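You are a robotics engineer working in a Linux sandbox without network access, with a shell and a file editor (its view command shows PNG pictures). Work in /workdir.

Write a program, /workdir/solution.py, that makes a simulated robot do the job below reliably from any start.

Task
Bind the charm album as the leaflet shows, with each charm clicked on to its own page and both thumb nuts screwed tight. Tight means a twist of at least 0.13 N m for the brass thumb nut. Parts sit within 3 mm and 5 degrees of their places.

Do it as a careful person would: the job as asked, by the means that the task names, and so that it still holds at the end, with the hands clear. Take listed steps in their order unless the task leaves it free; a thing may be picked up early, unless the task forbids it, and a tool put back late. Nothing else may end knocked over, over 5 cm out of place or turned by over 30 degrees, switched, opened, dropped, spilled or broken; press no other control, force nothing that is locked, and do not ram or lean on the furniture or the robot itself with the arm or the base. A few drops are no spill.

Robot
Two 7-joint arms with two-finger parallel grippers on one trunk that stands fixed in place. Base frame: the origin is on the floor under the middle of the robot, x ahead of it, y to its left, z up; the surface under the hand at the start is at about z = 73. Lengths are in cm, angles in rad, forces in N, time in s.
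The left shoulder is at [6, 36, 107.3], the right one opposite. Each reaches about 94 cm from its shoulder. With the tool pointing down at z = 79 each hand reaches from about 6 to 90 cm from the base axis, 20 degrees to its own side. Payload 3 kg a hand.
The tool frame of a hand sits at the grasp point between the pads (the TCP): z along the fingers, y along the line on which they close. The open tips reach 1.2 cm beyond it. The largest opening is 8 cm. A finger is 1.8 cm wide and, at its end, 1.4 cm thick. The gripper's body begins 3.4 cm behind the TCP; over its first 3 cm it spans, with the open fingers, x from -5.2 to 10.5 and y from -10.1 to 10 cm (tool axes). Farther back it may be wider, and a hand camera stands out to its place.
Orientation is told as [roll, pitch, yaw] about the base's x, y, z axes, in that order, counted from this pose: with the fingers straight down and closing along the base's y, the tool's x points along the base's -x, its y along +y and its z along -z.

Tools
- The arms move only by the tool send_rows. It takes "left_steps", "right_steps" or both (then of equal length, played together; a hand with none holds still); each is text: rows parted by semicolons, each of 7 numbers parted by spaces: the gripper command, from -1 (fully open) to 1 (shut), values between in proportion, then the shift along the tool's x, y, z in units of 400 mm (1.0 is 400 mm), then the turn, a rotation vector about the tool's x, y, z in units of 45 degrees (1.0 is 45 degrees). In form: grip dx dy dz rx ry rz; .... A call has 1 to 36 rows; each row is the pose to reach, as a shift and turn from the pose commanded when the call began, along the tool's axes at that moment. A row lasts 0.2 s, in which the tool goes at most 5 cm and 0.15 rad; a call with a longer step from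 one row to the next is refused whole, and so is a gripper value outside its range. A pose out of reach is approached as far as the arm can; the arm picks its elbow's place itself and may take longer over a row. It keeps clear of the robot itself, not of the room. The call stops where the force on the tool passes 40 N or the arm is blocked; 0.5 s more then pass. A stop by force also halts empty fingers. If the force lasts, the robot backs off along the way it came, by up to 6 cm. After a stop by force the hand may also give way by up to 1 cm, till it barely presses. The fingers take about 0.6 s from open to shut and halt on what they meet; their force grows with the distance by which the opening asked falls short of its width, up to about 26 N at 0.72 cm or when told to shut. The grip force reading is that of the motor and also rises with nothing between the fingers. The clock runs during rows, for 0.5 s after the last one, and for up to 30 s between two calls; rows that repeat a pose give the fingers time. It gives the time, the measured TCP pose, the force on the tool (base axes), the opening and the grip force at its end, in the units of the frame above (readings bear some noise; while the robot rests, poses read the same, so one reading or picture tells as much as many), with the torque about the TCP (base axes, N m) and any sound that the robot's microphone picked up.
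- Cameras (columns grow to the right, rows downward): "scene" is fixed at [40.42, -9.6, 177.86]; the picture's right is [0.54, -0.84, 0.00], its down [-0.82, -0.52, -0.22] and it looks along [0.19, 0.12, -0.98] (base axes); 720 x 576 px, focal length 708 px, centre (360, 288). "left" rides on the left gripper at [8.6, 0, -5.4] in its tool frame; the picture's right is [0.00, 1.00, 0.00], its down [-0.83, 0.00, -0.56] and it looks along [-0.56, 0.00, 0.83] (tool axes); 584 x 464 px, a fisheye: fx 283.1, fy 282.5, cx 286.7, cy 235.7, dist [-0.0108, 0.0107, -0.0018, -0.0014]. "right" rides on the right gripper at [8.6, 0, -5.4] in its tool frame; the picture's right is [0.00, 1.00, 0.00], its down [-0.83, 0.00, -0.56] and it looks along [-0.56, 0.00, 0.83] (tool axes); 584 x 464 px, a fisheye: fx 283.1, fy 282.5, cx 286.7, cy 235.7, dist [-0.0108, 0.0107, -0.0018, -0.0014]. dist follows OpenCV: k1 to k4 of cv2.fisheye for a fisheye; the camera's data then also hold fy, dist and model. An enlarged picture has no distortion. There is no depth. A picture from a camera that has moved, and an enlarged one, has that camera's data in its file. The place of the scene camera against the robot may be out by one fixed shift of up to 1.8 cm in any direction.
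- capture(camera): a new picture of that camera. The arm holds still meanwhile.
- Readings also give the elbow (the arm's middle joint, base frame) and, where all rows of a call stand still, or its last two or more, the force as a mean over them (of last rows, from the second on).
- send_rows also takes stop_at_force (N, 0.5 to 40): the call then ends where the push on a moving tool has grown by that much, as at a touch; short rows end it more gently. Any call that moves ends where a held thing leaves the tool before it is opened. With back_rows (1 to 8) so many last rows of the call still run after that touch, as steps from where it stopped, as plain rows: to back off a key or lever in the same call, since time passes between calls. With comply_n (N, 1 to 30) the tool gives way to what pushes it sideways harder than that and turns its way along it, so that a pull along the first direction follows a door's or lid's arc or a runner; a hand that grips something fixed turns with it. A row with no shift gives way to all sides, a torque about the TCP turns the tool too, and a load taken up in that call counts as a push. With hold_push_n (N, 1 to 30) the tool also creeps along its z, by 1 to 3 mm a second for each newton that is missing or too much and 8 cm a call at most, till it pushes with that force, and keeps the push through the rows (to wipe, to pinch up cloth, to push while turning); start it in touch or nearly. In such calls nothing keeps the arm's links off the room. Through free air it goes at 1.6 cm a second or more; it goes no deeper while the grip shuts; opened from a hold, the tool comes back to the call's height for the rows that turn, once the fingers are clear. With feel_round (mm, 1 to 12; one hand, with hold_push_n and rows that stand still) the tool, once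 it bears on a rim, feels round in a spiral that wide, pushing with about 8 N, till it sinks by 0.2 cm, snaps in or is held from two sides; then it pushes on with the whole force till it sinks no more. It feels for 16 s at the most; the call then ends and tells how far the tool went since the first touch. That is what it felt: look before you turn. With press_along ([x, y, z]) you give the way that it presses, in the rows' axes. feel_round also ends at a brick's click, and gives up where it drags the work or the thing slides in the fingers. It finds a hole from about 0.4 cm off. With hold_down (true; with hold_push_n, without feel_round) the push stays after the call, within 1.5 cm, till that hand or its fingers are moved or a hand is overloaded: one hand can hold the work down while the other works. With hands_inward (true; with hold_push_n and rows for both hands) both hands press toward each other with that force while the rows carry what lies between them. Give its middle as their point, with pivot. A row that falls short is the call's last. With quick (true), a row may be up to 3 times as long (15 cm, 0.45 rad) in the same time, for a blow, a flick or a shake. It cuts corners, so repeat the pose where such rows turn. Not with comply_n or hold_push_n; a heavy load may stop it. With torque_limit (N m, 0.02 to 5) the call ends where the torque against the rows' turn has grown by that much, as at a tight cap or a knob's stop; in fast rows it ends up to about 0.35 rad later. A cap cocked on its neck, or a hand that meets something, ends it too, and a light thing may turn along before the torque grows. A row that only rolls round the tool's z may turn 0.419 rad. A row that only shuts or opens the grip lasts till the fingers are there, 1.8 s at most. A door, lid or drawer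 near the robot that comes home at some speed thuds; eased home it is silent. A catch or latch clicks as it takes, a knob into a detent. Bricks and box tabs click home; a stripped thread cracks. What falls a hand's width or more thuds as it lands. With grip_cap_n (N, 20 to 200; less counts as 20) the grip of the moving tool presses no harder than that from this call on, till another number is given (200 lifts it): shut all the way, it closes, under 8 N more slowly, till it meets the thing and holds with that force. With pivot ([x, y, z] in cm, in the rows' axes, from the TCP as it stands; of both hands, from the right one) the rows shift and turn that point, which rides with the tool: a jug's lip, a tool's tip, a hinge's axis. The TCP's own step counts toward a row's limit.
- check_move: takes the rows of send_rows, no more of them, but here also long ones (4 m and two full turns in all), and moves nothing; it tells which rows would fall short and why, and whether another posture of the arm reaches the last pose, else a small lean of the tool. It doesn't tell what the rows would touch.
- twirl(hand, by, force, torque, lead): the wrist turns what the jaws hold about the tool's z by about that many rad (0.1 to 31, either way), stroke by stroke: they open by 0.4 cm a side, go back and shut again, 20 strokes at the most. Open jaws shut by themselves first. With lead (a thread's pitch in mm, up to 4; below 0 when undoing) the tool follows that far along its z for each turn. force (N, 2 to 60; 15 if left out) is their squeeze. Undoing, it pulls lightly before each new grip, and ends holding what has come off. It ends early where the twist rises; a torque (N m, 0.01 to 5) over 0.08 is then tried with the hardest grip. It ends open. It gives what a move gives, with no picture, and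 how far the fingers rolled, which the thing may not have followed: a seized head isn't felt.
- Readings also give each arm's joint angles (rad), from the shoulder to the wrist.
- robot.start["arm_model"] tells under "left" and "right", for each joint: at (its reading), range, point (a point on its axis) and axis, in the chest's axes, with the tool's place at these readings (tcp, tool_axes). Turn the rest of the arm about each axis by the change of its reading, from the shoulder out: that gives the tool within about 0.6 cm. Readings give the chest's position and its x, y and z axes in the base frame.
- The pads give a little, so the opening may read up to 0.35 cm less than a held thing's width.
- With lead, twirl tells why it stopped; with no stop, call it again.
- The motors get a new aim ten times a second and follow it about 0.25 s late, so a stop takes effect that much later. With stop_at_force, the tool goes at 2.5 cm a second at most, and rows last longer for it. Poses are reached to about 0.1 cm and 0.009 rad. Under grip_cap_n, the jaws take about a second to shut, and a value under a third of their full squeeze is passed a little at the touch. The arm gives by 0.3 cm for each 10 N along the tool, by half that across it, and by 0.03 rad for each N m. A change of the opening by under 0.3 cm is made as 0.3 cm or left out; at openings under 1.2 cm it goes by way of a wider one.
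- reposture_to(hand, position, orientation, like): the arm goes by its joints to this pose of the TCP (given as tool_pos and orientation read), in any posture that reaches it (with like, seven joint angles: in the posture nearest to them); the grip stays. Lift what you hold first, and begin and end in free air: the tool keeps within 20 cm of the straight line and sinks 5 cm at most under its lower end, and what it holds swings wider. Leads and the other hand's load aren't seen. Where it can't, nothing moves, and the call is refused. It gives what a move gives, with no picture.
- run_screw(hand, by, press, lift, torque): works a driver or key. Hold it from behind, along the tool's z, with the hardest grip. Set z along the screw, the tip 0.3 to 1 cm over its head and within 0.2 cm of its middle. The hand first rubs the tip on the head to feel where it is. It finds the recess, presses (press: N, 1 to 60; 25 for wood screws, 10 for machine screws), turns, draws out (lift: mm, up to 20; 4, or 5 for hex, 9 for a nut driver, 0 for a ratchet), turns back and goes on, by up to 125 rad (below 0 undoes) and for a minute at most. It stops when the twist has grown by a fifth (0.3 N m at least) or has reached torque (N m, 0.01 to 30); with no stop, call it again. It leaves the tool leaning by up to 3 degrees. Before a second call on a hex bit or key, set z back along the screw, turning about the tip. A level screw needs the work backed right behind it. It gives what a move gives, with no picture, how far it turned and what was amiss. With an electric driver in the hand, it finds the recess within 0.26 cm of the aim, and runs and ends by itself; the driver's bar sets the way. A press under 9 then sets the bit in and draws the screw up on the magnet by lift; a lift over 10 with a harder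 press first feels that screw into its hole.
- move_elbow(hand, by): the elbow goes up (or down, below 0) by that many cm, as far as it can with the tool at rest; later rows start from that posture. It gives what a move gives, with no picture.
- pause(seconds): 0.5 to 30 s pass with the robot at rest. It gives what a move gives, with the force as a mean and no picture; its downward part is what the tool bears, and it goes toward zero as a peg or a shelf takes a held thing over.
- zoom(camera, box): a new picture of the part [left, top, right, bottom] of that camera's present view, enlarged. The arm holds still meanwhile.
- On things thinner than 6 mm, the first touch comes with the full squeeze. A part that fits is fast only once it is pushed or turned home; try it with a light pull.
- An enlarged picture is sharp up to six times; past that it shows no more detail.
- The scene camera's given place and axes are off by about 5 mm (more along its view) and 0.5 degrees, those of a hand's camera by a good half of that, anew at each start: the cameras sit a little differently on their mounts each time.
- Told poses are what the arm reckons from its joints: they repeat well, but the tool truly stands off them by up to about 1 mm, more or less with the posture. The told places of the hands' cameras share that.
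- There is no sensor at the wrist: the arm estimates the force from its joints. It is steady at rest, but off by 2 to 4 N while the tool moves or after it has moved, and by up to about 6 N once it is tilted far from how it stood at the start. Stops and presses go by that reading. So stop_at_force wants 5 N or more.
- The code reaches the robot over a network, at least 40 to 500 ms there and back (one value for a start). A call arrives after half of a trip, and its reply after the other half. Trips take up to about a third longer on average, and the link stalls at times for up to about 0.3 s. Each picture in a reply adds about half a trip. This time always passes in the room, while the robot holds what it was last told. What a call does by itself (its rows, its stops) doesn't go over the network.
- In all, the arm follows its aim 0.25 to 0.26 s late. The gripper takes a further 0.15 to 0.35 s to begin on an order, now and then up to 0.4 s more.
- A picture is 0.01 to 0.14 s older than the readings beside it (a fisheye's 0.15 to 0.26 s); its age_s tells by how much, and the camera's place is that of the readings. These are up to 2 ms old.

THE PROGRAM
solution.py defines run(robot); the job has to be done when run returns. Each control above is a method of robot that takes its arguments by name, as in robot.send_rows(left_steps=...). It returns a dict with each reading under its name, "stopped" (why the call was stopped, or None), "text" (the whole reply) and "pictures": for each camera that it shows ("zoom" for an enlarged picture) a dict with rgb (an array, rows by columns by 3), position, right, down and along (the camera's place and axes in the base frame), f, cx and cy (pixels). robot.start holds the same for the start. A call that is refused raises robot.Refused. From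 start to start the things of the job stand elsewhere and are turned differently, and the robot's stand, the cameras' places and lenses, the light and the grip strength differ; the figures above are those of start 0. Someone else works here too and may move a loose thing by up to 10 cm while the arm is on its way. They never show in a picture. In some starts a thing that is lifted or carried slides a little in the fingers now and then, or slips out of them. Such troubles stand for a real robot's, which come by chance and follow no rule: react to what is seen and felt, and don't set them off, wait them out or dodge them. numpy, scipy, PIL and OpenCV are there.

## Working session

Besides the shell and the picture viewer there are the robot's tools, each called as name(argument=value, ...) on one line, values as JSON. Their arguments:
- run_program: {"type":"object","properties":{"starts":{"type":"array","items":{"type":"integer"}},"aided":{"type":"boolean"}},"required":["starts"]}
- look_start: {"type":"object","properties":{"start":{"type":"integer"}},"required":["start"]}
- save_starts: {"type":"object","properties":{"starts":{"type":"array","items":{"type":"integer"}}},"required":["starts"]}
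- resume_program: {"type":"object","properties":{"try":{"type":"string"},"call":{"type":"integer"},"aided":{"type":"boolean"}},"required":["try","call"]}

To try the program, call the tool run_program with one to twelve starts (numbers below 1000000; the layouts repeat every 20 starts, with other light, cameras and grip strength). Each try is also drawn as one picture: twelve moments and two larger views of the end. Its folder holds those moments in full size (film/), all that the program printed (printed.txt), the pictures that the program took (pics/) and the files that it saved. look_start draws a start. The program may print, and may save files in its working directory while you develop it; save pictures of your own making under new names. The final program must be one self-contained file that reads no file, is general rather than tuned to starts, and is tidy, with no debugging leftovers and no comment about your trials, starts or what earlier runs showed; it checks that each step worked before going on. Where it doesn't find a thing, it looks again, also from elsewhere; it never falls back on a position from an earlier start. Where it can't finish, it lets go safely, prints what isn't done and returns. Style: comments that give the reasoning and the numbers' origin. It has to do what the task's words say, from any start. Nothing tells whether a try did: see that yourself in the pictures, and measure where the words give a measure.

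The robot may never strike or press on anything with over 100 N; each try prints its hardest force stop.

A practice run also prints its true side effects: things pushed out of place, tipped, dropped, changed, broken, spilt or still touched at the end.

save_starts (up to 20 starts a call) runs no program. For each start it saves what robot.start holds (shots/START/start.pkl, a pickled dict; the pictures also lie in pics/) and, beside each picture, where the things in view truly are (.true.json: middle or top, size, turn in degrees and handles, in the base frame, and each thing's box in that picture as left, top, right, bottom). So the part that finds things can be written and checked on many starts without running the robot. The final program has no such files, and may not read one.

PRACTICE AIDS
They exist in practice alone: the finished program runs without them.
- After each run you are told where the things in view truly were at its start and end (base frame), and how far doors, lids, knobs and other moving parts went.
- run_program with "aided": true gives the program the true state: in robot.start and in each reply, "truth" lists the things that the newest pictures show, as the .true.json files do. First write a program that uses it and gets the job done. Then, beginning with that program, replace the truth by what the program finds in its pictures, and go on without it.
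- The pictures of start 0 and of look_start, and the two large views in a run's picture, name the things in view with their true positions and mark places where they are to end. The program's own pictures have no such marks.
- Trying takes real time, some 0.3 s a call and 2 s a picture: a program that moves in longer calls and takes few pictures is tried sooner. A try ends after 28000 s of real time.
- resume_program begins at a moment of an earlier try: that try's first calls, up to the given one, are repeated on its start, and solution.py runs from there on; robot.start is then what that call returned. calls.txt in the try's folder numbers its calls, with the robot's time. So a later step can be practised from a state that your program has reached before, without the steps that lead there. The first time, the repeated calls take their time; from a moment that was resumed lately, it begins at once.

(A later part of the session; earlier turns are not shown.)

```bash
cd /workdir && ls && wc -l src/*.py && cat mk.sh && cat exp/dbg.py && ls exp dev && cat src/s1_*.py src/s2_*.py
```

```text
base.py
dev
exp
mk.sh
mont.py
pics
runs
shots
show.py
solution.py
src
start0
v
   226 src/s1_geometry.py
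   278 src/s2_vision.py
   214 src/s3_hands.py
   209 src/s4_bench.py
   245 src/s5_plan.py
   221 src/s6_survey.py
   267 src/s7_arms.py
   483 src/s8_job.py
  2143 total
#!/bin/sh
# usage: mk.sh [extra files]  -> solution.py
cat src/s[0-9]_*.py "$@" > solution.py && python3 -c "import ast;ast.parse(open('solution.py').read())"

import pickle
np.set_printoptions(precision=2,suppress=True,linewidth=170)
_N=[0]; _T=[0.0]; LIMIT=1500; TRIES=6
_note=Hand.note
def _noted(self,reply):
    _T[0]=reply['time']
    if _T[0]>LIMIT: raise SystemExit('dev time limit')
    return _note(self,reply)
Hand.note=_noted
def change(a,b): return untwist(inv(a)@b)*(1,1,1,57.3,57.3,57.3)
def debug(*a,view=None,shape=None,frame=None,job=None,**extra):
    tag='    '
    if job is not None:
        b=job.bench
        pickle.dump(dict(board=b.board,album=b.album,leaflet=b.leaflet,parts=[{k:v for k,v in vars(p).items() if k not in('shape','page')} for p in b.parts],hands=[dict(mount=h.mount,opening=h.opening,beyond=h.beyond) for h in job.hands]),open('state_%04d.pkl'%_T[0],'wb'))
    if view is not None:
        ims=[]; vs=view if isinstance(view,list) else [view]
        for v in vs:
            im=v.rgb[...,::-1].copy()
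            if shape is not None and frame is not None:
                P,_=visible_edges(shape,frame,v)
                for u in v.project(apply(frame,P)): cv2.circle(im,tuple(int(x) for x in u*16),20,(255,0,255),-1,cv2.LINE_AA,4)
            ims.append(im)
        _N[0]+=1; tag='d%03d'%_N[0]
        hh=max(i.shape[0] for i in ims)
        cv2.imwrite(tag+'_'+a[0]+'.jpg',np.hstack([np.pad(i,((0,hh-i.shape[0]),(0,0),(0,0))) for i in ims]))
        pickle.dump(dict(views=[(dict(v.picture,rgb=None,png=cv2.imencode('.jpg',v.rgb,[1,97])[1]),v.camera,v.screens) for v in vs],frame=frame,args=a,**extra),open(tag+'.pkl','wb'))
    print('%4d'%_T[0],tag,*[round(float(x),2) if isinstance(x,(float,np.floating)) else np.array(x) if isinstance(x,(tuple,list)) else x for x in a])

dev:
c1.pkl
c1.py
c2.py
c3.py
c4.py
c5.py
c6.py
collect1.py
e18.py
e19.py
e20.py
f1.py
f2.py
found0.pkl
found11.pkl
found13.pkl
found14.pkl
found15.pkl
found2.pkl
found3.pkl
found4.pkl
found5.pkl
found7.pkl
frames.pkl
g0.py
g1.npy
g1.py
g2.py
h1.py
ho.py
i1.py
ik.py
k1.py
l1.py
leaflets.pkl
lib.py
m0.py
m1.py
mock.py
mont.py
mounts.pkl
p1.py
p2.py
r1.py
r2.py
r3.py
rp.py
rp2.py
s7_old.txt
s9.py
src_016
sub.py
t1.py
t2.py
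t3.py
t4.py
t5.py
t6.py
vis0.py

exp:
dbg.py
e1.py
e18.py
e19.py
e2.py
e20.py
e3.py
e4.py
e5.py
reach.py
tq.py
import re
from collections import namedtuple
from contextlib import suppress
from copy import copy
from functools import lru_cache
from itertools import islice

import cv2
import numpy as np
from numpy.linalg import inv, norm
from scipy.optimize import least_squares
from scipy.spatial.transform import Rotation

UP = np.array([0.0, 0.0, 1.0])


class Trouble(Exception):
    """A step did not work; the text says which and how."""


# --------------------------------------------------------------------------- poses (4 x 4, cm)

def pose(position=(0, 0, 0), rotation=None):
    result = np.eye(4)
    result[:3, 3] = position
    if rotation is not None:
        result[:3, :3] = rotation
    return result


def turn(axis, degrees):
    return pose(rotation=Rotation.from_euler(axis, degrees, degrees=True).as_matrix())


def twist(six):
    """The pose of a shift (cm) and a rotation vector (rad)."""
    return pose(six[:3], Rotation.from_rotvec(six[3:]).as_matrix())


def untwist(frame):
    return np.r_[frame[:3, 3], Rotation.from_matrix(frame[:3, :3]).as_rotvec()]


def apply(frame, points):
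    return np.asarray(points, float) @ frame[:3, :3].T + frame[:3, 3]


def raised(frame, height):
    return pose(UP * height) @ frame


def apart(a, b):
    """Distance (cm) and angle (degrees) between two poses."""
    six = untwist(inv(a) @ b)
    return norm(six[:3]), np.degrees(norm(six[3:]))


def tilt(frame):
    """Degrees between the frame's z and the vertical, whichever way up."""
    return np.degrees(np.arccos(min(1.0, abs(frame[2, 2]))))


def heading(frame):
    return np.degrees(np.arctan2(frame[1, 0], frame[0, 0]))


def levelled(frame, height):
    return pose((*frame[:2, 3], height)) @ turn("z", heading(frame))


def wrap(angle, period=360.0):
    return (angle + period / 2) % period - period / 2


def grid(*axes):
    return np.stack(np.meshgrid(*axes, indexing="ij"), -1).reshape(-1, len(axes)).astype(float)


def span(reach, step):
    count = int(round(reach / step))
    return np.arange(-count, count + 1) * step


# --------------------------------------------------------------------------- shapes

def polar(radii, degrees):
    angles = np.radians(degrees)
    return np.c_[np.cos(angles), np.sin(angles)] * np.reshape(radii, (-1, 1))


def toothed(count, profile):
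    """An outline that repeats a profile of (degrees, radius) corners count times."""
    angles, radii = np.array(profile, float).T
    return np.vstack([polar(radii, angles + k * 360 / count) for k in range(count)])


def along_outline(corners, spacing):
    """Points along a closed outline, clear of its corners, and their tangents."""
    points, tangents = [], []
    for a, b in zip(corners, np.roll(corners, -1, 0)):
        count = max(1, round(norm(b - a) / spacing))
        points.append(a + np.outer((np.arange(count) + 0.5) / count, b - a))
        tangents.append(np.tile((b - a) / norm(b - a), (count, 1)))
    return np.vstack(points), np.vstack(tangents)


def circle(centre, radius, count=16):
    """A clockwise ring, so that as a hole it has the material on its left like an outline."""
    angles = -np.arange(count) * 360 / count
    return centre + polar(radius, angles), polar(1, angles - 90)


def at_height(flat, height=0.0):
    return np.c_[flat, np.full(len(flat), height)]


class Plate:
    """A flat part: an outline with round holes, given a thickness. The origin is its middle.

    Its outline is the same after a turn by period degrees (0: any), and turned over about its x; if it is
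    sided, its z is the face that has to end up. A pinch is a line through two opposite walls: its direction
    in degrees and how far it passes from the middle. Makeshifts are pinches that hold it less well.
    """

    def __init__(self, corners, thick, holes, bore, period, pinches, makeshifts=(), sided=False, spacing=0.2):
        self.corners, self.thick, self.period, self.sided = np.array(corners, float), thick, period, sided
        self.holes = np.array(holes, float)
        self.pinches = [(*pinch, True) for pinch in pinches] + [(*pinch, False) for pinch in makeshifts]
        self.radius = norm(self.corners, axis=1).max()
        rim = along_outline(self.corners, spacing)
        rings = [circle(hole, bore) for hole in self.holes]
        self.points = np.vstack([rim[0]] + [ring[0] for ring in rings])
        self.tangents = np.vstack([rim[1]] + [ring[1] for ring in rings])
        self.on_rim = np.arange(len(self.points)) < len(rim[0])
        inner = grid(*[np.linspace(-0.6 * half, 0.6 * half, int(1.4 * half) + 2) for half in self.box()[:2]])
        face = np.vstack([self.corners, rim[0], self.holes, inner])
        self.solid = np.vstack([at_height(face, thick / 2), at_height(face, -thick / 2)])

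    def box(self):
        return np.r_[np.abs(self.corners).max(0), self.thick / 2]

    def edges(self, eyes):
        """Points and tangents of both faces' edges, and which of them each eye (n x 3) sees."""
        outward = self.tangents[:, ::-1] * [1, -1]
        rays = eyes[:, None, :2] - self.points
        # The far face's rim shows where the wall turns to the eye by 15 degrees or more.
        wall = ((rays * outward).sum(2) > 0.25 * norm(rays, axis=2)) & self.on_rim
        # The near face's holes show from some 10 degrees over that face.
        half = self.thick / 2
        least = half + 0.17 * norm(rays, axis=2) * ~self.on_rim
        seen = np.hstack([wall | (side * eyes[:, 2:] > least) for side in (1, -1)])
        points = np.vstack([at_height(self.points, half), at_height(self.points, -half)])
        return points, np.vstack([at_height(self.tangents)] * 2), seen


# All sizes were measured in enlarged pictures. Pages, strips and the album share their axes: x runs
# from the spine to the tag hole, z is up.
SPINE_X, POST_Y, PIN_X = -5.3, 2.0, 2.4
POST_RADIUS, POST_TIP_RADIUS, POST_HEIGHT = 0.25, 0.15, 6.35
PIN_HEIGHT = 0.65
# The posts' thread ends in a small ledge this far under their tips, on which a hole can catch.
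LEDGE = 0.91
# A strip or a page is best held in line with both holes: then a push of the posts can't pivot it in the pads.
PAGE = Plate([(-6.2, -2.9), (4.7, -2.9), (6.2, -1.4), (6.2, 1.4), (4.7, 2.9), (-6.2, 2.9)], 0.3,
             [(SPINE_X, -POST_Y), (SPINE_X, POST_Y), (5.3, 0)], 0.3, 360, [(90, -SPINE_X)], grid([90], (3, 0, -3)),
             sided=True, spacing=0.3)
STRIP = Plate([(-0.9, -2.9), (0.9, -2.9), (0.9, 2.9), (-0.9, 2.9)], 0.8,
              [(0, -POST_Y), (0, POST_Y)], 0.3, 180, [(90, 0)], grid([0], span(2.1, 0.7)))
ANY_WAY = grid(np.arange(0, 180, 15), [0])
NUT = Plate(toothed(40, [(0, 0.88)]), 1.1, [(0, 0)], 0.28, 0, ANY_WAY)


def charm(count, profile, period, pinches=ANY_WAY, makeshifts=()):
    return Plate(toothed(count, profile), 0.8, [(0, 0)], 0.29, period, pinches, makeshifts, sided=True)


RING = charm(40, [(0, 1.2)], 0)
FLOWER = charm(6, [(0, 1.3), (7.5, 1.28), (15, 1.22), (22.5, 1.13), (30, 1.02), (37.5, 1.13),
                   (45, 1.22), (52.5, 1.28)], 60)
HEXAGON = charm(6, [(0, 1.35)], 60, grid([30, 90, 150], [0]), grid([0, 60, 120], [0]))
SUN = charm(12, [(0, 1.4), (15, 1.05)], 30)
COG = charm(10, [(-11.25, 1.1), (-4.75, 1.4), (4.75, 1.4), (11.25, 1.1)], 36)


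class Posts:
    """The posts at those feet from a height up, with the back cover's edges while it lies bare."""

    period = 360

    def __init__(self, feet, height):
        self.feet, self.height = feet, height

    def edges(self, eyes):
        points, tangents = [], []
        if self.height == 0:
            flat = np.abs(PAGE.points[:, 0] - SPINE_X) > 0.31
            points, tangents = [at_height(PAGE.points[flat])], [at_height(PAGE.tangents[flat])]
        heights = np.linspace(self.height + 0.1, POST_HEIGHT - 0.25, 20)
        for foot in self.feet:
            ray = eyes[:, :2].mean(0) - foot
            for side in (1, -1):
                flank = foot + side * POST_RADIUS * ray[::-1] * [1, -1] / norm(ray)
                points.append(np.c_[np.tile(flank, (len(heights), 1)), heights])
                tangents.append(np.tile(UP, (len(heights), 1)))
            ring, ring_tangents = circle(foot, POST_TIP_RADIUS)
            points.append(at_height(ring, POST_HEIGHT))
            tangents.append(at_height(ring_tangents))
        points = np.vstack(points)
        return points, np.vstack(tangents), np.ones((len(eyes), len(points)), bool)


class Lines:
    """Straight edges, each given by its two ends, that show from any side."""

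    period = 360

    def __init__(self, ends, spacing):
        points, tangents = [], []
        for a, b in np.array(ends, float):
            count = max(1, round(norm(b - a) / spacing))
            points.append(a + np.outer((np.arange(count) + 0.5) / count, b - a))
            tangents.append(np.tile((b - a) / norm(b - a), (count, 1)))
        self.points, self.tangents = np.vstack(points), np.vstack(tangents)

    def edges(self, eyes):
        return self.points, self.tangents, np.ones((len(eyes), len(self.points)), bool)


# --------------------------------------------------------------------------- pictures and edge fits

def camera_pose(picture):
    axes = np.array([picture["right"], picture["down"], picture["along"]], float).T
    return pose(picture["position"], Rotation.from_matrix(axes).as_matrix())


def pixels(lens, points):
    """Where points, given in the camera's frame, fall in its picture."""
    flat = points[..., :2] / np.maximum(points[..., 2:], 1e-3)
    if "dist" in lens:
        off = np.maximum(norm(points[..., :2], axis=-1, keepdims=True), 1e-9)
        angle = np.arctan2(off, points[..., 2:])
        bent = angle * (1 + sum(k * angle ** (2 * i + 2) for i, k in enumerate(lens["dist"])))
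        flat = points[..., :2] / off * bent
    return flat * [lens["f"], lens.get("fy", lens["f"])] + [lens["cx"] - 0.5, lens["cy"] - 0.5]


def sample(image, places):
    return cv2.remap(image, places.astype(np.float32), None, cv2.INTER_LINEAR,
                     borderMode=cv2.BORDER_REPLICATE)


def behind_box(eye, points, frame, half):
    """Which points a box (its pose and half sizes) hides from the eye."""
    start, ends = apply(inv(frame), eye), apply(inv(frame), points)
    rays = ends - start
    rays[np.abs(rays) < 1e-9] = 1e-9
    a, b = (-np.asarray(half) - start) / rays, (np.asarray(half) - start) / rays
    enter, leave = np.minimum(a, b).max(-1), np.maximum(a, b).min(-1)
    return (enter < leave) & (enter < 1) & (leave > 0)


class View:
    """A picture, its camera's pose and colour cast, and the boxes (fingers, a held part) that are in the way."""

    def __init__(self, picture, camera, screens=(), cast=None):
        self.picture, self.camera, self.screens, self.cast = picture, camera, list(screens), cast
        self.rgb = picture["rgb"]
        self.cache = {}

    def project(self, points):
        return pixels(self.picture, apply(inv(self.camera), points))

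    def shows(self, points, border=3):
        places = self.project(points)
        seen = ((places > border) & (places < np.array(self.rgb.shape[1::-1]) - border)).all(-1)
        for frame, half in self.screens:
            seen &= ~behind_box(self.camera[:3, 3], points, frame, half)
        return seen

    def scale(self, point):
        """Pixels to the cm at that point."""
        return self.picture["f"] / max(apply(inv(self.camera), point)[2], 1.0)

    def blurred(self, sigma):
        sigma = round(max(sigma, 0.75) * 4) / 4
        if sigma not in self.cache:
            self.cache[sigma] = cv2.GaussianBlur(self.rgb.astype(np.float32), (0, 0), sigma)
        return self.cache[sigma], sigma

    def grey(self, greys):
        """The colour that most of those points show."""
        image, greys = self.blurred(1)[0] + 1, greys[self.shows(greys)]
        return np.median(sample(image, self.project(greys)[None]) if len(greys) > 20 else image, (0, 1))

    def tones(self, greys):
        """Hue, saturation and lightness against that grey. A close picture shows too little of it for the cast."""
        if "tones" not in self.cache:
            image, grey = self.blurred(1)[0] + 1, self.grey(greys)
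            red, green, blue = np.moveaxis(np.log(image / (grey if self.cast is None else self.cast)), 2, 0)
            x, y = red - green, (red + green) / 2 - blue
            self.cache["tones"] = np.degrees(np.arctan2(y, x)), np.hypot(x, y), (image / grey).mean(2)
        return self.cache["tones"]

    def nearness(self, shrink):
        """For 8 directions, how near (0 to 100) each place of the shrunk picture is to such an edge."""
        if ("near", shrink) not in self.cache:
            # Edges are traced at twice the size, so that a hole's or a tooth's still come apart.
            fine = min(1.0, 2 * shrink)
            small = cv2.resize(self.rgb.astype(np.float32), None, fx=fine, fy=fine,
                               interpolation=cv2.INTER_AREA)
            small = cv2.GaussianBlur(small, (0, 0), 0.8)
            dx, dy = cv2.Sobel(small, cv2.CV_32F, 1, 0), cv2.Sobel(small, cv2.CV_32F, 0, 1)
            best = (dx ** 2 + dy ** 2).argmax(2)[..., None]
            dx, dy = (np.take_along_axis(d, best, 2)[..., 0] for d in (dx, dy))
            edge = cv2.Canny(dx.astype(np.int16), dy.astype(np.int16), 16, 32, L2gradient=True) > 0
            direction = np.degrees(np.arctan2(dx, -dy))
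            maps = []
            for k in range(8):
                such = edge & (np.abs(wrap(direction - k * 22.5, 180)) < 22.5)
                away = cv2.distanceTransform((~such).astype(np.uint8), cv2.DIST_L2, 3)
                near = np.clip(1 - away * shrink / fine / 2.5, 0, 1) * 100
                maps.append(cv2.resize(near, None, fx=shrink / fine, fy=shrink / fine,
                                       interpolation=cv2.INTER_AREA).astype(np.uint8))
            self.cache["near", shrink] = np.array(maps)
        return self.cache["near", shrink]

    def trace(self, points, tangents, reach):
        """Seeks an edge within reach (cm) across each tangent.

        Gives the normal (camera frame) of the plane through the camera and the edge found, so that
        its product with a point is the miss in cm, and whether there was an edge at all.
        """
        places = self.project(points)
        along = self.project(points + 0.01 * tangents) - places
        along /= norm(along, axis=1, keepdims=True) + 1e-12
        across = along[:, ::-1] * [1, -1]
        width = max(2.5, reach * self.scale(points.mean(0)))
        image, sigma = self.blurred(width / 8)
        offsets = np.linspace(-width, width, 25)
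        step = offsets[1] - offsets[0]
        line = places[:, None] + across[:, None] * offsets[:, None]
        slope = np.zeros((len(points), len(offsets), 3), np.float32)
        for aside in (-1, 0, 1):
            there = line + aside * sigma * along[:, None]
            slope += sample(image, there + sigma * across[:, None])
            slope -= sample(image, there - sigma * across[:, None])
        slope = norm(slope, axis=2) / 3
        before, middle, after = slope[:, :-2], slope[:, 1:-1], slope[:, 2:]
        # A change under 6 grey levels is grain or the soft edge of a shadow.
        peak = (middle > before) & (middle >= after) & (middle > 6)
        liking = peak * np.sqrt(middle) * np.exp(-1.5 * (offsets[1:-1] / width) ** 2)
        pick = np.arange(len(points)), liking.argmax(1)
        bend = np.minimum(before[pick] - 2 * middle[pick] + after[pick], -1e-6)
        shift = offsets[1:-1][pick[1]] + step * (before[pick] - after[pick]) / (2 * bend)
        found = peak.any(1)
        edge = places + across * np.where(found, shift, 0)[:, None]
        flat = (edge - [self.picture["cx"] - 0.5, self.picture["cy"] - 0.5]) / self.picture["f"]
        planes = np.c_[across, -(across * flat).sum(1)]
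        return planes / norm(planes, axis=1, keepdims=True), found


def visible_edges(shape, frame, view):
    """The shape's edge points and tangents (its own frame) that the view shows."""
    points, tangents, seen = shape.edges(apply(inv(frame), view.camera[:3, 3])[None])
    seen = seen[0] & view.shows(apply(frame, points))
    return points[seen], tangents[seen]


def search(shape, views, frames, shifts, step, keep):
    """Tries every pose with every shift on a grid of step cm, and gives the best unlike ones."""
    frames = np.array(frames)
    middle = frames[:, :3, 3].mean(0)
    total = np.zeros((len(frames), len(shifts)), np.float32)
    for view in views:
        shrink = min(1.0, round(1 / (step * view.scale(middle)), 2))
        moves = np.rint((view.project(middle + shifts) - view.project(middle)) * shrink).astype(int)
        wide = np.abs(moves).max()
        maps = np.pad(view.nearness(shrink), ((0, 1), (wide, wide), (wide, wide)))
        windows = np.lib.stride_tricks.sliding_window_view(maps, (2 * wide + 1,) * 2, (1, 2))
        eyes = np.einsum("hji,hj->hi", frames[:, :3, :3], view.camera[:3, 3] - frames[:, :3, 3])
        points, tangents, seen = shape.edges(eyes)
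        sums = np.zeros((len(frames), 2 * wide + 1, 2 * wide + 1), np.uint16)
        counts = np.zeros(len(frames))
        for i in np.flatnonzero(seen.any(0)):
            point = frames[:, :3, :3] @ points[i] + frames[:, :3, 3]
            place = view.project(point)
            along = view.project(point + 0.01 * frames[:, :3, :3] @ tangents[i]) - place
            direction = np.rint(np.arctan2(along[:, 1], along[:, 0]) * 8 / np.pi).astype(int) % 8
            u, v = np.clip(np.rint((place + 0.5) * shrink - 0.5).astype(int), 0,
                           np.array(windows.shape[2:0:-1]) - 1).T
            shown = seen[:, i] & view.shows(point)
            sums += windows[np.where(shown, direction, 8), v, u]
            counts += shown
        # Each point costs 35, so a pose gains by explaining more edge, not by showing more of it.
        total += sums[:, moves[:, 1] + wide, moves[:, 0] + wide] - 35 * counts[:, None]
    best = total.argmax(1)
    found = []
    for h in np.argsort(-total.max(1))[:40 * keep]:
        frame = pose(shifts[best[h]]) @ frames[h]
        if all(apart(frame, other)[0] > 3 * step or twisted(shape, frame, other) > 14
               for other in found):
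            found.append(frame)
        if len(found) == keep:
            break
    return found


def twisted(shape, a, b):
    """Degrees by which two poses of a shape differ, not counting what looks the same."""
    between = inv(a) @ b
    spin = abs(wrap(heading(between), shape.period)) if shape.period else 0.0
    return max(tilt(between), spin)


def alike(shape, frame, other):
    """Of the poses in which a shape looks as it does in frame, the one nearest to the other."""
    if (inv(other) @ frame)[2, 2] < 0 and not shape.sided:
        frame = frame @ turn("x", 180)
    spin = heading(inv(other) @ frame)
    return frame @ turn("z", (wrap(spin, shape.period) if shape.period else 0.0) - spin)


def refine(shape, views, frame, doubt, reaches, expected=None):
    """Draws a pose to the edges in the views; doubt (6 sigmas) ties it to the expected pose.

    Gives the pose and the share of its visible edge that lies on an edge in the pictures.
    """
    expected = frame if expected is None else expected
    share = 0.0
    for reach in reaches:
        seen = []
        for view in views:
            points, tangents = visible_edges(shape, frame, view)
            if len(points):
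                planes, found = view.trace(apply(frame, points), tangents @ frame[:3, :3].T, reach)
                slack = max(reach / 3, 0.8 / view.scale(frame[:3, 3]))
                seen.append((points, planes @ view.camera[:3, :3].T, view.camera[:3, 3], found, slack))
        if sum(len(entry[0]) for entry in seen) < 20:
            return frame, 0.0
        for _ in range(3):
            matrix = np.diag(1 / np.square(doubt))
            pull = -matrix @ untwist(inv(expected) @ frame)
            hits = []
            for points, planes, eye, found, slack in seen:
                miss = ((apply(frame, points) - eye) * planes).sum(1)
                local = planes @ frame[:3, :3]
                slopes = np.c_[local, np.cross(points, local)]
                weight = found / (1 + (miss / slack) ** 2) ** 2 / (3 * slack) ** 2
                matrix = matrix + slopes.T @ (slopes * weight[:, None])
                pull = pull - slopes.T @ (weight * miss)
                hits.append(found & (np.abs(miss) < 1.2 * slack))
            frame = frame @ twist(np.linalg.solve(matrix, pull))
        share = float(np.concatenate(hits).mean())
    return frame, share


REACHES = (0.2, 0.15, 0.1, 0.07, 0.045, 0.045)
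LOOSE = np.array([1.0, 1.0, 1.0, 0.5, 0.5, 0.5])
LEVEL = np.array([1.0, 1.0, 0.15, 0.004, 0.004, 0.5])
STILL = np.zeros((1, 3))


def locate(shape, views, frames, shifts, doubt, step=0.1, keep=3, guess=None, bonus=lambda frame: 0.0):
    """The best fit, and its share, from the best of the poses and shifts tried and from a guess."""
    # Some poses look much alike from one side, so another has to fit clearly better than the guess.
    starts = [(frame, 0.0) for frame in search(shape, views, frames, shifts, step, keep)]
    starts += [] if guess is None else [(guess, 0.04)]
    fits = [(refine(shape, views, frame, doubt, REACHES), favour) for frame, favour in starts]
    return max(fits, key=lambda entry: entry[0][1] + bonus(entry[0][0]) + entry[1])[0]


def held_fit(shape, view, tool, load):
    """Fits a held part, which may have slid along the pads, pivoted between them or, if round, spun."""
    pivot = pose((0, 0, load[2, 3]))
    loads = [pivot @ turn("y", angle) @ inv(pivot) @ load for angle in span(15, 2.5 if shape is PAGE else 7.5)]
    if shape.period and len(shape.holes) == 1:
        loads = [one @ turn("z", yaw) for one in loads for yaw in span(shape.period / 2, 6)]
    # So near the camera a shift changes the whole look, so each is tried as a pose of its own.
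    frames = [tool @ pose(shift) @ one for shift in grid(span(0.9, 0.15), [0], span(0.45, 0.15)) for one in loads]
    # A pose that turns a face away has fewer edges to get wrong, which must not count in its favour.
    count = len(visible_edges(shape, tool @ load, view)[0]) + 1
    frame, share = locate(shape, [view], frames, STILL, np.array([0.3, 0.3, 0.2, 0.1, 0.1, 0.3]), 0.08, 4, tool @ load,
                          lambda frame: 0.7 * min(1.0, len(visible_edges(shape, frame, view)[0]) / count))
    return inv(tool) @ frame, share


def spins(shape, frame, step=0.3):
    """The pose turned about its own z in steps that move the rim by step cm at most."""
    if not shape.period:
        return [frame]
    count = int(np.ceil(np.radians(shape.period) * shape.radius / step)) + 1
    return [frame @ turn("z", shape.period * k / count) for k in range(count)]


def any_way_up(shape, position, step):
    """Poses with the part's axis anywhere from upright to level, some 10 degrees apart, and spun about it."""
    spun = np.array(spins(shape, np.eye(4), step))
    frames = []
    for lean in range(0, 91, 10):
        count = max(1, round(36 * np.sin(np.radians(lean))))
        frames += [pose(position) @ turn("z", way) @ turn("y", lean) @ spun for way in np.arange(count) * 360 / count]
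    frames = np.concatenate(frames)
    # Nothing here is high enough to prop a part's end more than 2 cm over its middle.
    return frames[np.abs(frames[:, 2, :3] @ shape.solid.T).max(1) < 2.3]
```

```bash
cd /workdir && cat src/s3_*.py src/s4_*.py
```

```text
# --------------------------------------------------------------------------- hands

DOWN = pose(rotation=np.diag([-1.0, 1.0, -1.0]))
TIP = 1.2
OPEN, SHUT = 8.0, 0.0


def tool_pose(position, yaw=0.0, swing=(0, 0, 0)):
    """The tool pointing down, turned by yaw (degrees), then leant by a level rotation vector."""
    return twist(np.r_[position, swing]) @ turn("z", yaw) @ DOWN


def swing_of(tool):
    axis = np.cross(-UP, tool[:3, 2])
    return axis / max(norm(axis), 1e-9) * np.arctan2(norm(axis), -tool[2, 2])


# The hand as boxes (low corner, high corner) in the tool's frame, measured in the other hand's pictures:
# the body in two steps, the block on its back, the camera and its stalk, and the wrist.
BODY = [((-1.9, -10.2, -5.5), (1.9, 10.2, -3.4)), ((-2.8, -10.4, -11.0), (2.8, 10.4, -5.5)),
        ((-5.2, -1.8, -8.5), (-2.8, 1.8, -4.3)), ((7.2, -2.2, -8.4), (10.9, 2.2, -4.6)),
        ((2.8, -0.8, -10.0), (7.2, 0.8, -7.0)), ((-4.4, -4.4, -14.0), (4.4, 4.4, -10.7)),
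        ((-7.5, -4.5, -24.0), (7.5, 4.5, -14.0)), ((-4.5, -8.5, -24.0), (4.5, 8.5, -14.0))]


def finger_boxes(gap, thick, top, end, wide=0.9):
    return [((-wide, gap / 2, top), (wide, gap / 2 + thick, end)),
            ((-wide, -gap / 2 - thick, top), (wide, -gap / 2, end))]


def finger_ends(gap):
    return finger_boxes(gap, 1.4, -0.6, TIP)


def finger_roots(gap):
    return finger_boxes(gap, 2.6, -3.4, -0.6, wide=1.05)


def pad_edges(gap):
    """The edges of the open pads that the hand's own camera sees, as fitted in enlarged pictures."""
    ends = np.array([((0.845, 0.98, -0.4), (0.845, 0.98, 0.85)), ((0.75, 0.83, -0.59), (-0.7, 0.83, -0.59)),
                     ((-0.895, 0.2, -0.56), (-0.895, 0.6, -0.56)),
                     ((0.845, 0.25, 0.985), (0.845, 0.75, 0.985))]) + (0, gap / 2, 0)
    return Lines(np.vstack([ends, ends * (1, -1, 1)]), 0.06)


class Hand:
    """One arm with its gripper and camera."""

    def __init__(self, robot, side):
        self.robot, self.side, self.sign = robot, side, 1 if side == "left" else -1
        self.shoulder = (np.array(robot.start["chest position"])
                         + robot.start["arm_model"][side]["point"][0] @ np.array(robot.start["chest axes"]))
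        self.lens = robot.start["pictures"][side]
        # What it holds: the part, its pose in the tool's frame and its width between the jaws.
        self.opening, self.part, self.load, self.width = OPEN, None, None, None
        self.sounds, self.beyond, self.cast = [], [], None
        # Out at its own side and low enough for the upper arm to lean ahead; upright, it lets the elbow swing round.
        self.home = tool_pose(self.shoulder + (50, 24 * self.sign, -16))
        self.note(robot.start)
        self.mount = inv(self.tool) @ camera_pose(self.lens)

    def note(self, reply):
        angles = reply[self.side + "_orientation"]
        self.tool = pose(reply[self.side + "_tool_pos"], Rotation.from_euler("xyz", angles).as_matrix()) @ DOWN
        self.gap, self.joints = reply[self.side + "_finger_gap"], reply[self.side + "_joint angles"]
        self.roll = self.sign * (np.degrees(self.joints[6]) + 45)
        self.sounds += re.findall(r"\w+", str(reply.get("heard", "")))
        self.reply = reply
        return reply["stopped"]

    def ask(self, control, **arguments):
        try:
            return getattr(self.robot, control)(**arguments)
        except self.robot.Refused as refusal:
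            # A call can also be broken off half way, so the arm's place is read anew.
            with suppress(self.robot.Refused):
                self.note(self.robot.pause(seconds=0.5))
            raise Trouble(f"the {self.side} arm refused {control}: {refusal}") from refusal

    def holds(self):
        """The pads give by up to 0.35 cm, and they sink between a charm's teeth by a little more."""
        return self.part is not None and self.width - 0.65 < self.gap < self.width + 0.3

    def check_grip(self):
        if self.part and not self.holds():
            raise Trouble(f"the {self.part.name} is not in the {self.side} hand as it should be")

    def is_out(self):
        return apart(self.tool, self.home)[0] > 2

    def wrist(self, tool):
        """The tool's yaw, and how far that is from the middle of the last joint's range.

        That joint runs from -209 to 119 degrees, so its middle is 45 degrees off the arm's own heading.
        """
        out = tool[:2, 3] - self.shoulder[:2]
        middle = np.degrees(np.arctan2(out[1], out[0])) - 45 * self.sign
        near = self.roll if tool is self.tool else 0.0
        off = near + wrap(heading(twist(np.r_[0, 0, 0, -swing_of(tool)]) @ tool @ DOWN) - middle - near)
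        return middle + off, off

    def stretch(self, tool):
        """Shoulder to wrist, which is 21 cm behind the TCP and 8.8 cm off the tool's axis (arm_model)."""
        out = tool[:3, 3] - 21 * tool[:3, 2] - self.shoulder
        along = out @ tool[:3, 2]
        return np.hypot(along, norm(out - along * tool[:3, 2]) - 8.8)

    def reaches(self, tool):
        """Within the arm's 72 cm and the last joint's range, and not where it fell short.

        There is more to spare while the hand is empty, so that a plan still holds once the part is measured.
        """
        spare = 1 if self.part else 2
        return (self.stretch(tool) < 72 - spare and abs(self.wrist(tool)[1]) < 164 - 7 * spare
                and not any(np.less(apart(tool, other), (7, 12)).all() for other in self.beyond))

    def way(self, stops, step, spin):
        """Poses through the stops, at most step cm and spin rad apart, that keep the wrist in its range."""
        poses = []
        for a, b in zip([self.tool] + stops, stops):
            ends = np.array([np.r_[t[:3, 3], self.wrist(t)[0], swing_of(t)] for t in (a, b)])
            change = ends[1] - ends[0]
            count = max(norm(change[:3]) / step, (np.radians(abs(change[3])) + norm(change[4:])) / spin)
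            between = np.linspace(*ends, int(count) + 2)[1:]
            poses += [tool_pose(row[:3], row[3], row[4:]) for row in between]
        return poses

    def rows(self, poses):
        units = np.repeat([40.0, np.pi / 4], 3)
        rows = [np.r_[1 - self.opening / 4, untwist(inv(self.tool) @ p) / units] for p in poses]
        return {self.side + "_steps": "; ".join(" ".join(f"{v:.5f}" for v in row) for row in rows)}

    def move(self, *stops, step=4.8, grip=None, **options):
        """Sets the jaws first if asked, then goes through the stops. Gives why it stopped early, or None."""
        poses = self.way(list(stops), step, 0.14) + [stops[-1]]
        if grip is not None:
            self.opening, poses = grip, [self.tool] * 2 + poses
        while poses:
            # A row's turn is counted from the call's start, so a call has to end short of a half turn.
            count = next((i for i, p in enumerate(poses[:36]) if apart(self.tool, p)[1] > 160), 36)
            stopped = self.note(self.ask("send_rows", **self.rows(poses[:count]), **options))
            if stopped:
                return stopped
            poses = poses[count:]
        return None

    def touch(self, *stops, step=0.3):
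        """Moves gently, and stops at a push of 7 N: the force reading itself wanders by up to 4."""
        return self.move(*stops, step=step, stop_at_force=7)

    def unwind(self):
        """Brings the elbow back upright: move by move it drifts aside, till the first joint is at its stop."""
        if abs(self.joints[2]) > 0.5:
            angles = Rotation.from_matrix((self.tool @ DOWN)[:3, :3]).as_euler("xyz")
            with suppress(Trouble):
                self.note(self.ask("reposture_to", hand=self.side, position=list(self.tool[:3, 3]),
                                   orientation=list(angles), like=[0, 0.3, 0, 2.2, 0, 0.7, 0]))
            debug("unwound", self.side, self.joints)

    def screens(self, tool):
        """Boxes that hide things from the camera: the fingers, the gripper's body and, last, what they hold."""
        boxes = np.array(finger_ends(self.gap) + finger_roots(self.gap) + BODY[:2])
        screens = [(tool @ pose((low + high) / 2), (high - low) / 2 + 0.08) for low, high in boxes]
        return screens + ([(tool @ self.load, self.part.shape.box() + 0.15)] if self.part else [])

    def picture(self, box=None):
        """A view placed by the arm's own reading, so that seeing and moving share their errors."""
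        if box is None:
            picture = self.ask("capture", camera=self.side)["pictures"][self.side]
        else:
            picture = self.ask("zoom", camera=self.side, box=box)["pictures"]["zoom"]
        return View(picture, self.tool @ self.mount, self.screens(self.tool), self.cast)

    def look(self, points, margin):
        """An enlarged picture that takes in the points with a margin (cm) round them."""
        corners = (np.reshape(points, (-1, 1, 3)) + margin * np.vstack([np.eye(3), -np.eye(3)])).reshape(-1, 3)
        places = pixels(self.lens, apply(inv(self.tool @ self.mount), corners))
        size = self.lens["rgb"].shape[1::-1]
        low = np.clip(places.min(0), 0, np.subtract(size, 40))
        high = np.clip(places.max(0), low + 40, size)
        return self.picture([int(v) for v in (*low, *high)])


def fit_mount(mount, pads, pad_shots, page, page_shots):
    """Where a camera truly sits on its hand. A shot is a view with the tool's pose.

    The pads, which ride with the tool, fix the camera's place; a page that lies level and is seen from
    several places fixes how it is turned. Gives the mount, the page's pose and the share of edges that fit.
    """
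    for reach in REACHES:
        traced = []
        for shape, (view, tool) in [(pads, s) for s in pad_shots] + [(PAGE, s) for s in page_shots]:
            view.camera = tool @ mount
            frame = page if shape is PAGE else tool
            points, tangents = visible_edges(shape, frame, view)
            planes, found = view.trace(apply(frame, points), tangents @ frame[:3, :3].T,
                                       reach if shape is PAGE else min(reach, 0.07))
            traced.append((shape, tool, points[found], planes[found]))

        def changed(x):
            return mount @ twist(x[:6]), page @ twist([*x[6:9], 0, 0, x[9]])

        def misses(x):
            camera, lying = changed(x)
            return np.concatenate([
                (apply(inv(camera) @ (inv(tool) @ lying if shape is PAGE else np.eye(4)), points) * planes).sum(1)
                for shape, tool, points, planes in traced] + [0.01 * x])

        fit = least_squares(misses, np.zeros(10), loss="cauchy", f_scale=reach / 4)
        mount, page = changed(fit.x)
    return mount, page, float(np.mean(np.abs(fit.fun) < 0.03))


# --------------------------------------------------------------------------- the bench and its heights

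TABLE_HEIGHT = 73.0
# The board's frame has the album's axes; its origin is the middle of the back cover's top in the jig.
BOARD_Z, TABLE_Z, RAILS_Z, JIG_Z = -0.6, -1.7, 0.3, 0.4
BOARD_LOW, BOARD_HIGH = np.array([-40.0, -17.65]), np.array([40.0, 13.35])
# The leaflet is a sheet that leans back from its foot; its frame is the middle of that foot.
LEAFLET_WIDTH, LEAFLET_LENGTH, LEAFLET_SLOPE, LEAFLET_Z = 42.4, 30.3, 60.0, -1.3

# Ranges of hue (degrees), saturation and lightness as View.tones gives them, against the board's grey.
# Each is the measured colour with some 10 degrees and a third to spare. Brass also shows as a pale glare.
COLOURS = {
    "wood": [(53, 70, 0.40, 0.74, 0.6, 1.6)], "brass": [(66, 88, 0.76, 2.0, 0.4, 2.5), (72, 100, 0.2, 2.0, 1.5, 3.0)],
    "purple": [(-55, -20, 0.25, 0.8, 0.4, 1.6)], "white": [(-180, 180, 0.0, 0.18, 1.3, 3.0)],
    "teal": [(-176, -146, 0.33, 1.0, 0.5, 1.6)], "red": [(22, 42, 0.85, 2.5, 0.3, 1.2)],
    "blue": [(-142, -112, 0.3, 1.1, 0.5, 1.4)], "yellow": [(68, 88, 0.8, 2.5, 0.6, 1.8)],
    "green": [(96, 135, 0.3, 1.0, 0.5, 1.3)], "pink": [(8, 42, 0.25, 0.7, 1.0, 2.0)],
    "black": [(-180, 180, 0.0, 0.45, 0.2, 0.66)],
}
# The leaflet's leaves from the bottom up: the page, the place of its rails on the board, and its charm.
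# A strip goes under each page.
LEAVES = [("blue", (20, 8), "gold ring", "brass", RING), ("yellow", (-20, -1.5), "purple flower", "purple", FLOWER),
          ("green", (20, -11), "white hexagon", "white", HEXAGON), ("pink", (-20, 8), "teal sun", "teal", SUN),
          ("black", (20, -1.5), "red cog", "red", COG)]
LEAF = STRIP.thick + PAGE.thick
STACK = len(LEAVES) * LEAF
# A nut slips this far on to its post before the thread takes it.
NUT_ENTRY = 0.37
RAILS = {colour: pose((*place, RAILS_Z + PAGE.thick / 2)) for colour, place, *_ in LEAVES}


def block(low, high):
    return grid(*zip(low, high))


class Part:
    """One of the loose things.

    Its frame is None while it is held or lost; last is then where it was last known to be. It is rough
    while it needs a close look before it is taken. Its seat is its pose on the album or, if it has one,
    on its page. Failed lists the tool's poses at which it could not be taken; shoved counts the pushes
    that it has had, and balked the tries to put it on the album from its present grasp.
    """

    def __init__(self, name, colour, shape, seat, page=None):
        self.name, self.colour, self.shape, self.seat, self.page = name, colour, shape, seat, page
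        # A charm's back is bare wood.
        self.colours = (colour, "wood") if page else (colour,)
        self.frame = self.last = None
        self.rough = self.held = self.bound = False
        self.failed, self.shoved, self.balked = [], 0, 0

    def solid(self):
        return apply(self.frame, self.shape.solid)

    def lose(self, place):
        self.frame, self.last, self.held = None, place, False


def strip_seat(level):
    return pose((SPINE_X, 0, level * LEAF + STRIP.thick / 2))


def nut_seat(foot):
    return pose((*foot, POST_HEIGHT - NUT_ENTRY + NUT.thick / 2))


@lru_cache(maxsize=None)
def skin(boxes, spacing):
    """Points over all faces of some boxes but their backs (low z, toward the wrist)."""
    points = []
    for low, high in boxes:
        inside = grid(*[np.linspace(a, b, int((b - a) / spacing) + 2) for a, b in zip(low, high)])
        points.append(inside[(np.isclose(inside, high).any(1) | np.isclose(inside, low)[:, :2].any(1))])
    return np.vstack(points)


def finger_skin(gap, spare=0.0):
    """The room that the fingers' ends sweep between a gap and that much more on each side."""
    return skin(tuple(finger_boxes(round(gap, 1), 1.4 + spare, -0.6, TIP)), 0.4)


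class Terrain:
    """The height of things over the table, as a map. What clears it can come and go straight from above."""

    CELL, SIZE = 0.1, 1300

    def __init__(self, board, solids):
        self.corner = board[:2, 3] - self.CELL * self.SIZE / 2
        self.heights = np.full((self.SIZE, self.SIZE), board[2, 3] + TABLE_Z, np.float32)
        for solid in sorted(solids, key=lambda points: points[:, 2].max()):
            hull = cv2.convexHull(self.cells(solid)[:, ::-1].astype(np.int32))
            cv2.fillConvexPoly(self.heights, hull, float(solid[:, 2].max()))
        # Sideways margins: 0.1 cm for the fingers, whose place is known best, and 0.6 cm for the rest.
        self.tight, self.wide = (cv2.dilate(self.heights, cv2.getStructuringElement(cv2.MORPH_ELLIPSE, (n, n)))
                                 for n in (3, 13))

    def cells(self, points):
        return np.clip(np.rint((points[..., :2] - self.corner) / self.CELL).astype(int), 0, self.SIZE - 1)

    def sunk(self, points, heights):
        """How far the deepest of the points (last axis but one) lies under the map."""
        cells = self.cells(points)
        return (heights[cells[..., 0], cells[..., 1]] - points[..., 2]).max(-1)

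    def body_lift(self, tool):
        return self.sunk(apply(tool, skin(tuple(BODY), 0.8)), self.wide) + 0.3

    def lift(self, tool, gap, spare=0.0):
        """How far the hand would have to rise from that pose to touch nothing; below 0 it is clear."""
        roots = skin(tuple(finger_roots(round(gap + 2 * spare, 1))), 0.4)
        return max(self.sunk(apply(tool, finger_skin(gap, round(spare, 1))), self.tight),
                   self.sunk(apply(tool, roots), self.tight) + 0.2, self.body_lift(tool))

    def crowding(self, tool):
        """A small cost for a pose whose body stands over something near, as the posts."""
        return 0.3 * max(0.0, 2 + self.body_lift(tool))


class Bench:
    """What is known of the work place."""

    def __init__(self):
        self.strips = [Part("spine strip", "wood", STRIP, strip_seat(len(LEAVES) - 1)) for _ in LEAVES]
        self.pages = [Part(colour + " page", colour, PAGE, pose(UP * ((level + 1) * LEAF - PAGE.thick / 2)))
                      for level, colour in enumerate(RAILS)]
        # In the leaflet a corner or tooth of each charm points along its page; the cog's is 12.75 degrees off.
        on_pin = pose((PIN_X, 0, (PAGE.thick + COG.thick) / 2))
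        self.charms = [Part(name, colour, shape, on_pin @ turn("z", 12.75 * (shape is COG)), page)
                       for (_, _, name, colour, shape), page in zip(LEAVES, self.pages)]
        self.nuts = [Part("thumb nut", "brass", NUT, nut_seat(foot)) for foot in PAGE.holes[:2]]
        self.parts = self.pages + self.nuts + self.charms + self.strips
        self.board = self.album = self.leaflet = None
        # Places where something seemed to be a part, but a close look or a try to take it came to nothing.
        self.doubted = []

    def seat(self, part):
        if part.page is None:
            return self.album @ part.seat
        return (part.page.frame if part.page.bound else self.seat(part.page)) @ part.seat

    def stack(self):
        """How high the album's spine is so far."""
        return sum(part.shape.thick for part in self.strips + self.pages if part.bound)

    def stack_solid(self, leaves):
        return apply(self.album, block((*PAGE.corners.min(0), 0), (*PAGE.corners.max(0), leaves * LEAF + 0.1)))

    def screens(self):
        """The box with which the album, under its top page, hides things from a camera."""
        height = LEAF * sum(page.bound for page in self.pages) - 0.5
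        return [(raised(self.album, height / 2), np.r_[PAGE.box()[:2], height / 2])] if height > 0 else []

    def loose(self):
        return [part for part in self.parts if part.frame is not None and not part.bound]

    def greys(self):
        """Points all over the board, whose grey is the measure for colours."""
        return apply(self.board, grid(span(39, 1), np.arange(-17, 13), [BOARD_Z]))

    def floor(self, place):
        """The height of the board or, beside it, of the table."""
        inside = apply(inv(self.board), (*place[:2], 0))[:2]
        on_board = (inside > BOARD_LOW).all() and (inside < BOARD_HIGH).all()
        return self.board[2, 3] + (BOARD_Z if on_board else TABLE_Z)

    def bears(self, shape, frame):
        """Whether a part can lie like that: flat, with its middle borne and no corner inside the board."""
        under = frame[2, 3] - shape.thick / 2
        floors = [self.floor(corner) for corner in apply(frame, at_height(0.85 * shape.corners))]
        return tilt(frame) < 4 and abs(under - self.floor(frame[:3, 3])) < 0.4 and under > max(floors) - 0.4

    def admits(self, shape, frame):
        """Whether a loose part could be there: not inside the album or behind the leaflet, and not afloat."""
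        fixed, whole = self.terrain(without=self.loose()), self.terrain()
        return (fixed.sunk(frame[None, :3, 3], fixed.heights) < 0.3
                and whole.sunk(apply(frame, shape.solid), whole.wide) > -0.6)

    def fixtures(self):
        """The pages' rails, the jig's corner blocks, the back cover with its charm, and the posts."""
        blocks = [block((3.3, -2.35, BOARD_Z), (4.3, 2.35, RAILS_Z)) * (side, 1, 1) + (*rails[:2, 3], 0)
                  for rails in RAILS.values() for side in (1, -1)]
        blocks += [block((4.3, 1.0, BOARD_Z), (7.1, 3.8, JIG_Z)) * (*sides, 1) for sides in grid((1, -1), (1, -1))]
        cover = [PAGE.solid - UP * PAGE.thick / 2, COG.solid + (PIN_X, 0, COG.thick / 2)]
        for hole in PAGE.holes[:2]:
            ring = hole + polar(POST_RADIUS, np.arange(0, 360, 45))
            cover.append(np.vstack([at_height(ring), at_height(ring, POST_HEIGHT)]))
        return [apply(self.board, solid) for solid in blocks] + [apply(self.album, solid) for solid in cover]

    def leaflet_solids(self):
        """The leaflet in narrow bands, 1.5 cm wider for the fit's error. Till found, it lines the board's far edge."""
        frame, half = self.leaflet, LEAFLET_WIDTH / 2 + 1.5
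        if frame is None:
            frame, half = self.board @ pose((0, BOARD_HIGH[1] + 1, LEAFLET_Z)), BOARD_HIGH[0]
        return [apply(frame @ turn("x", LEAFLET_SLOPE), block((-half, up - 0.25, -0.5), (half, up, 0)))
                for up in np.arange(0.25, LEAFLET_LENGTH + 0.25, 0.25)]

    def terrain(self, without=(), more=()):
        solids = [apply(self.board, block((*BOARD_LOW, TABLE_Z), (*BOARD_HIGH, BOARD_Z)))]
        solids += self.fixtures() + self.leaflet_solids() + list(more)
        for part in self.parts:
            if part not in without and part.frame is not None:
                solids.append(part.solid())
                if part.shape is PAGE:
                    solids.append(apply(part.frame, block((PIN_X - 0.25, -0.25, 0),
                                                          (PIN_X + 0.25, 0.25, PAGE.thick / 2 + PIN_HEIGHT))))
        return Terrain(self.board, solids)
```

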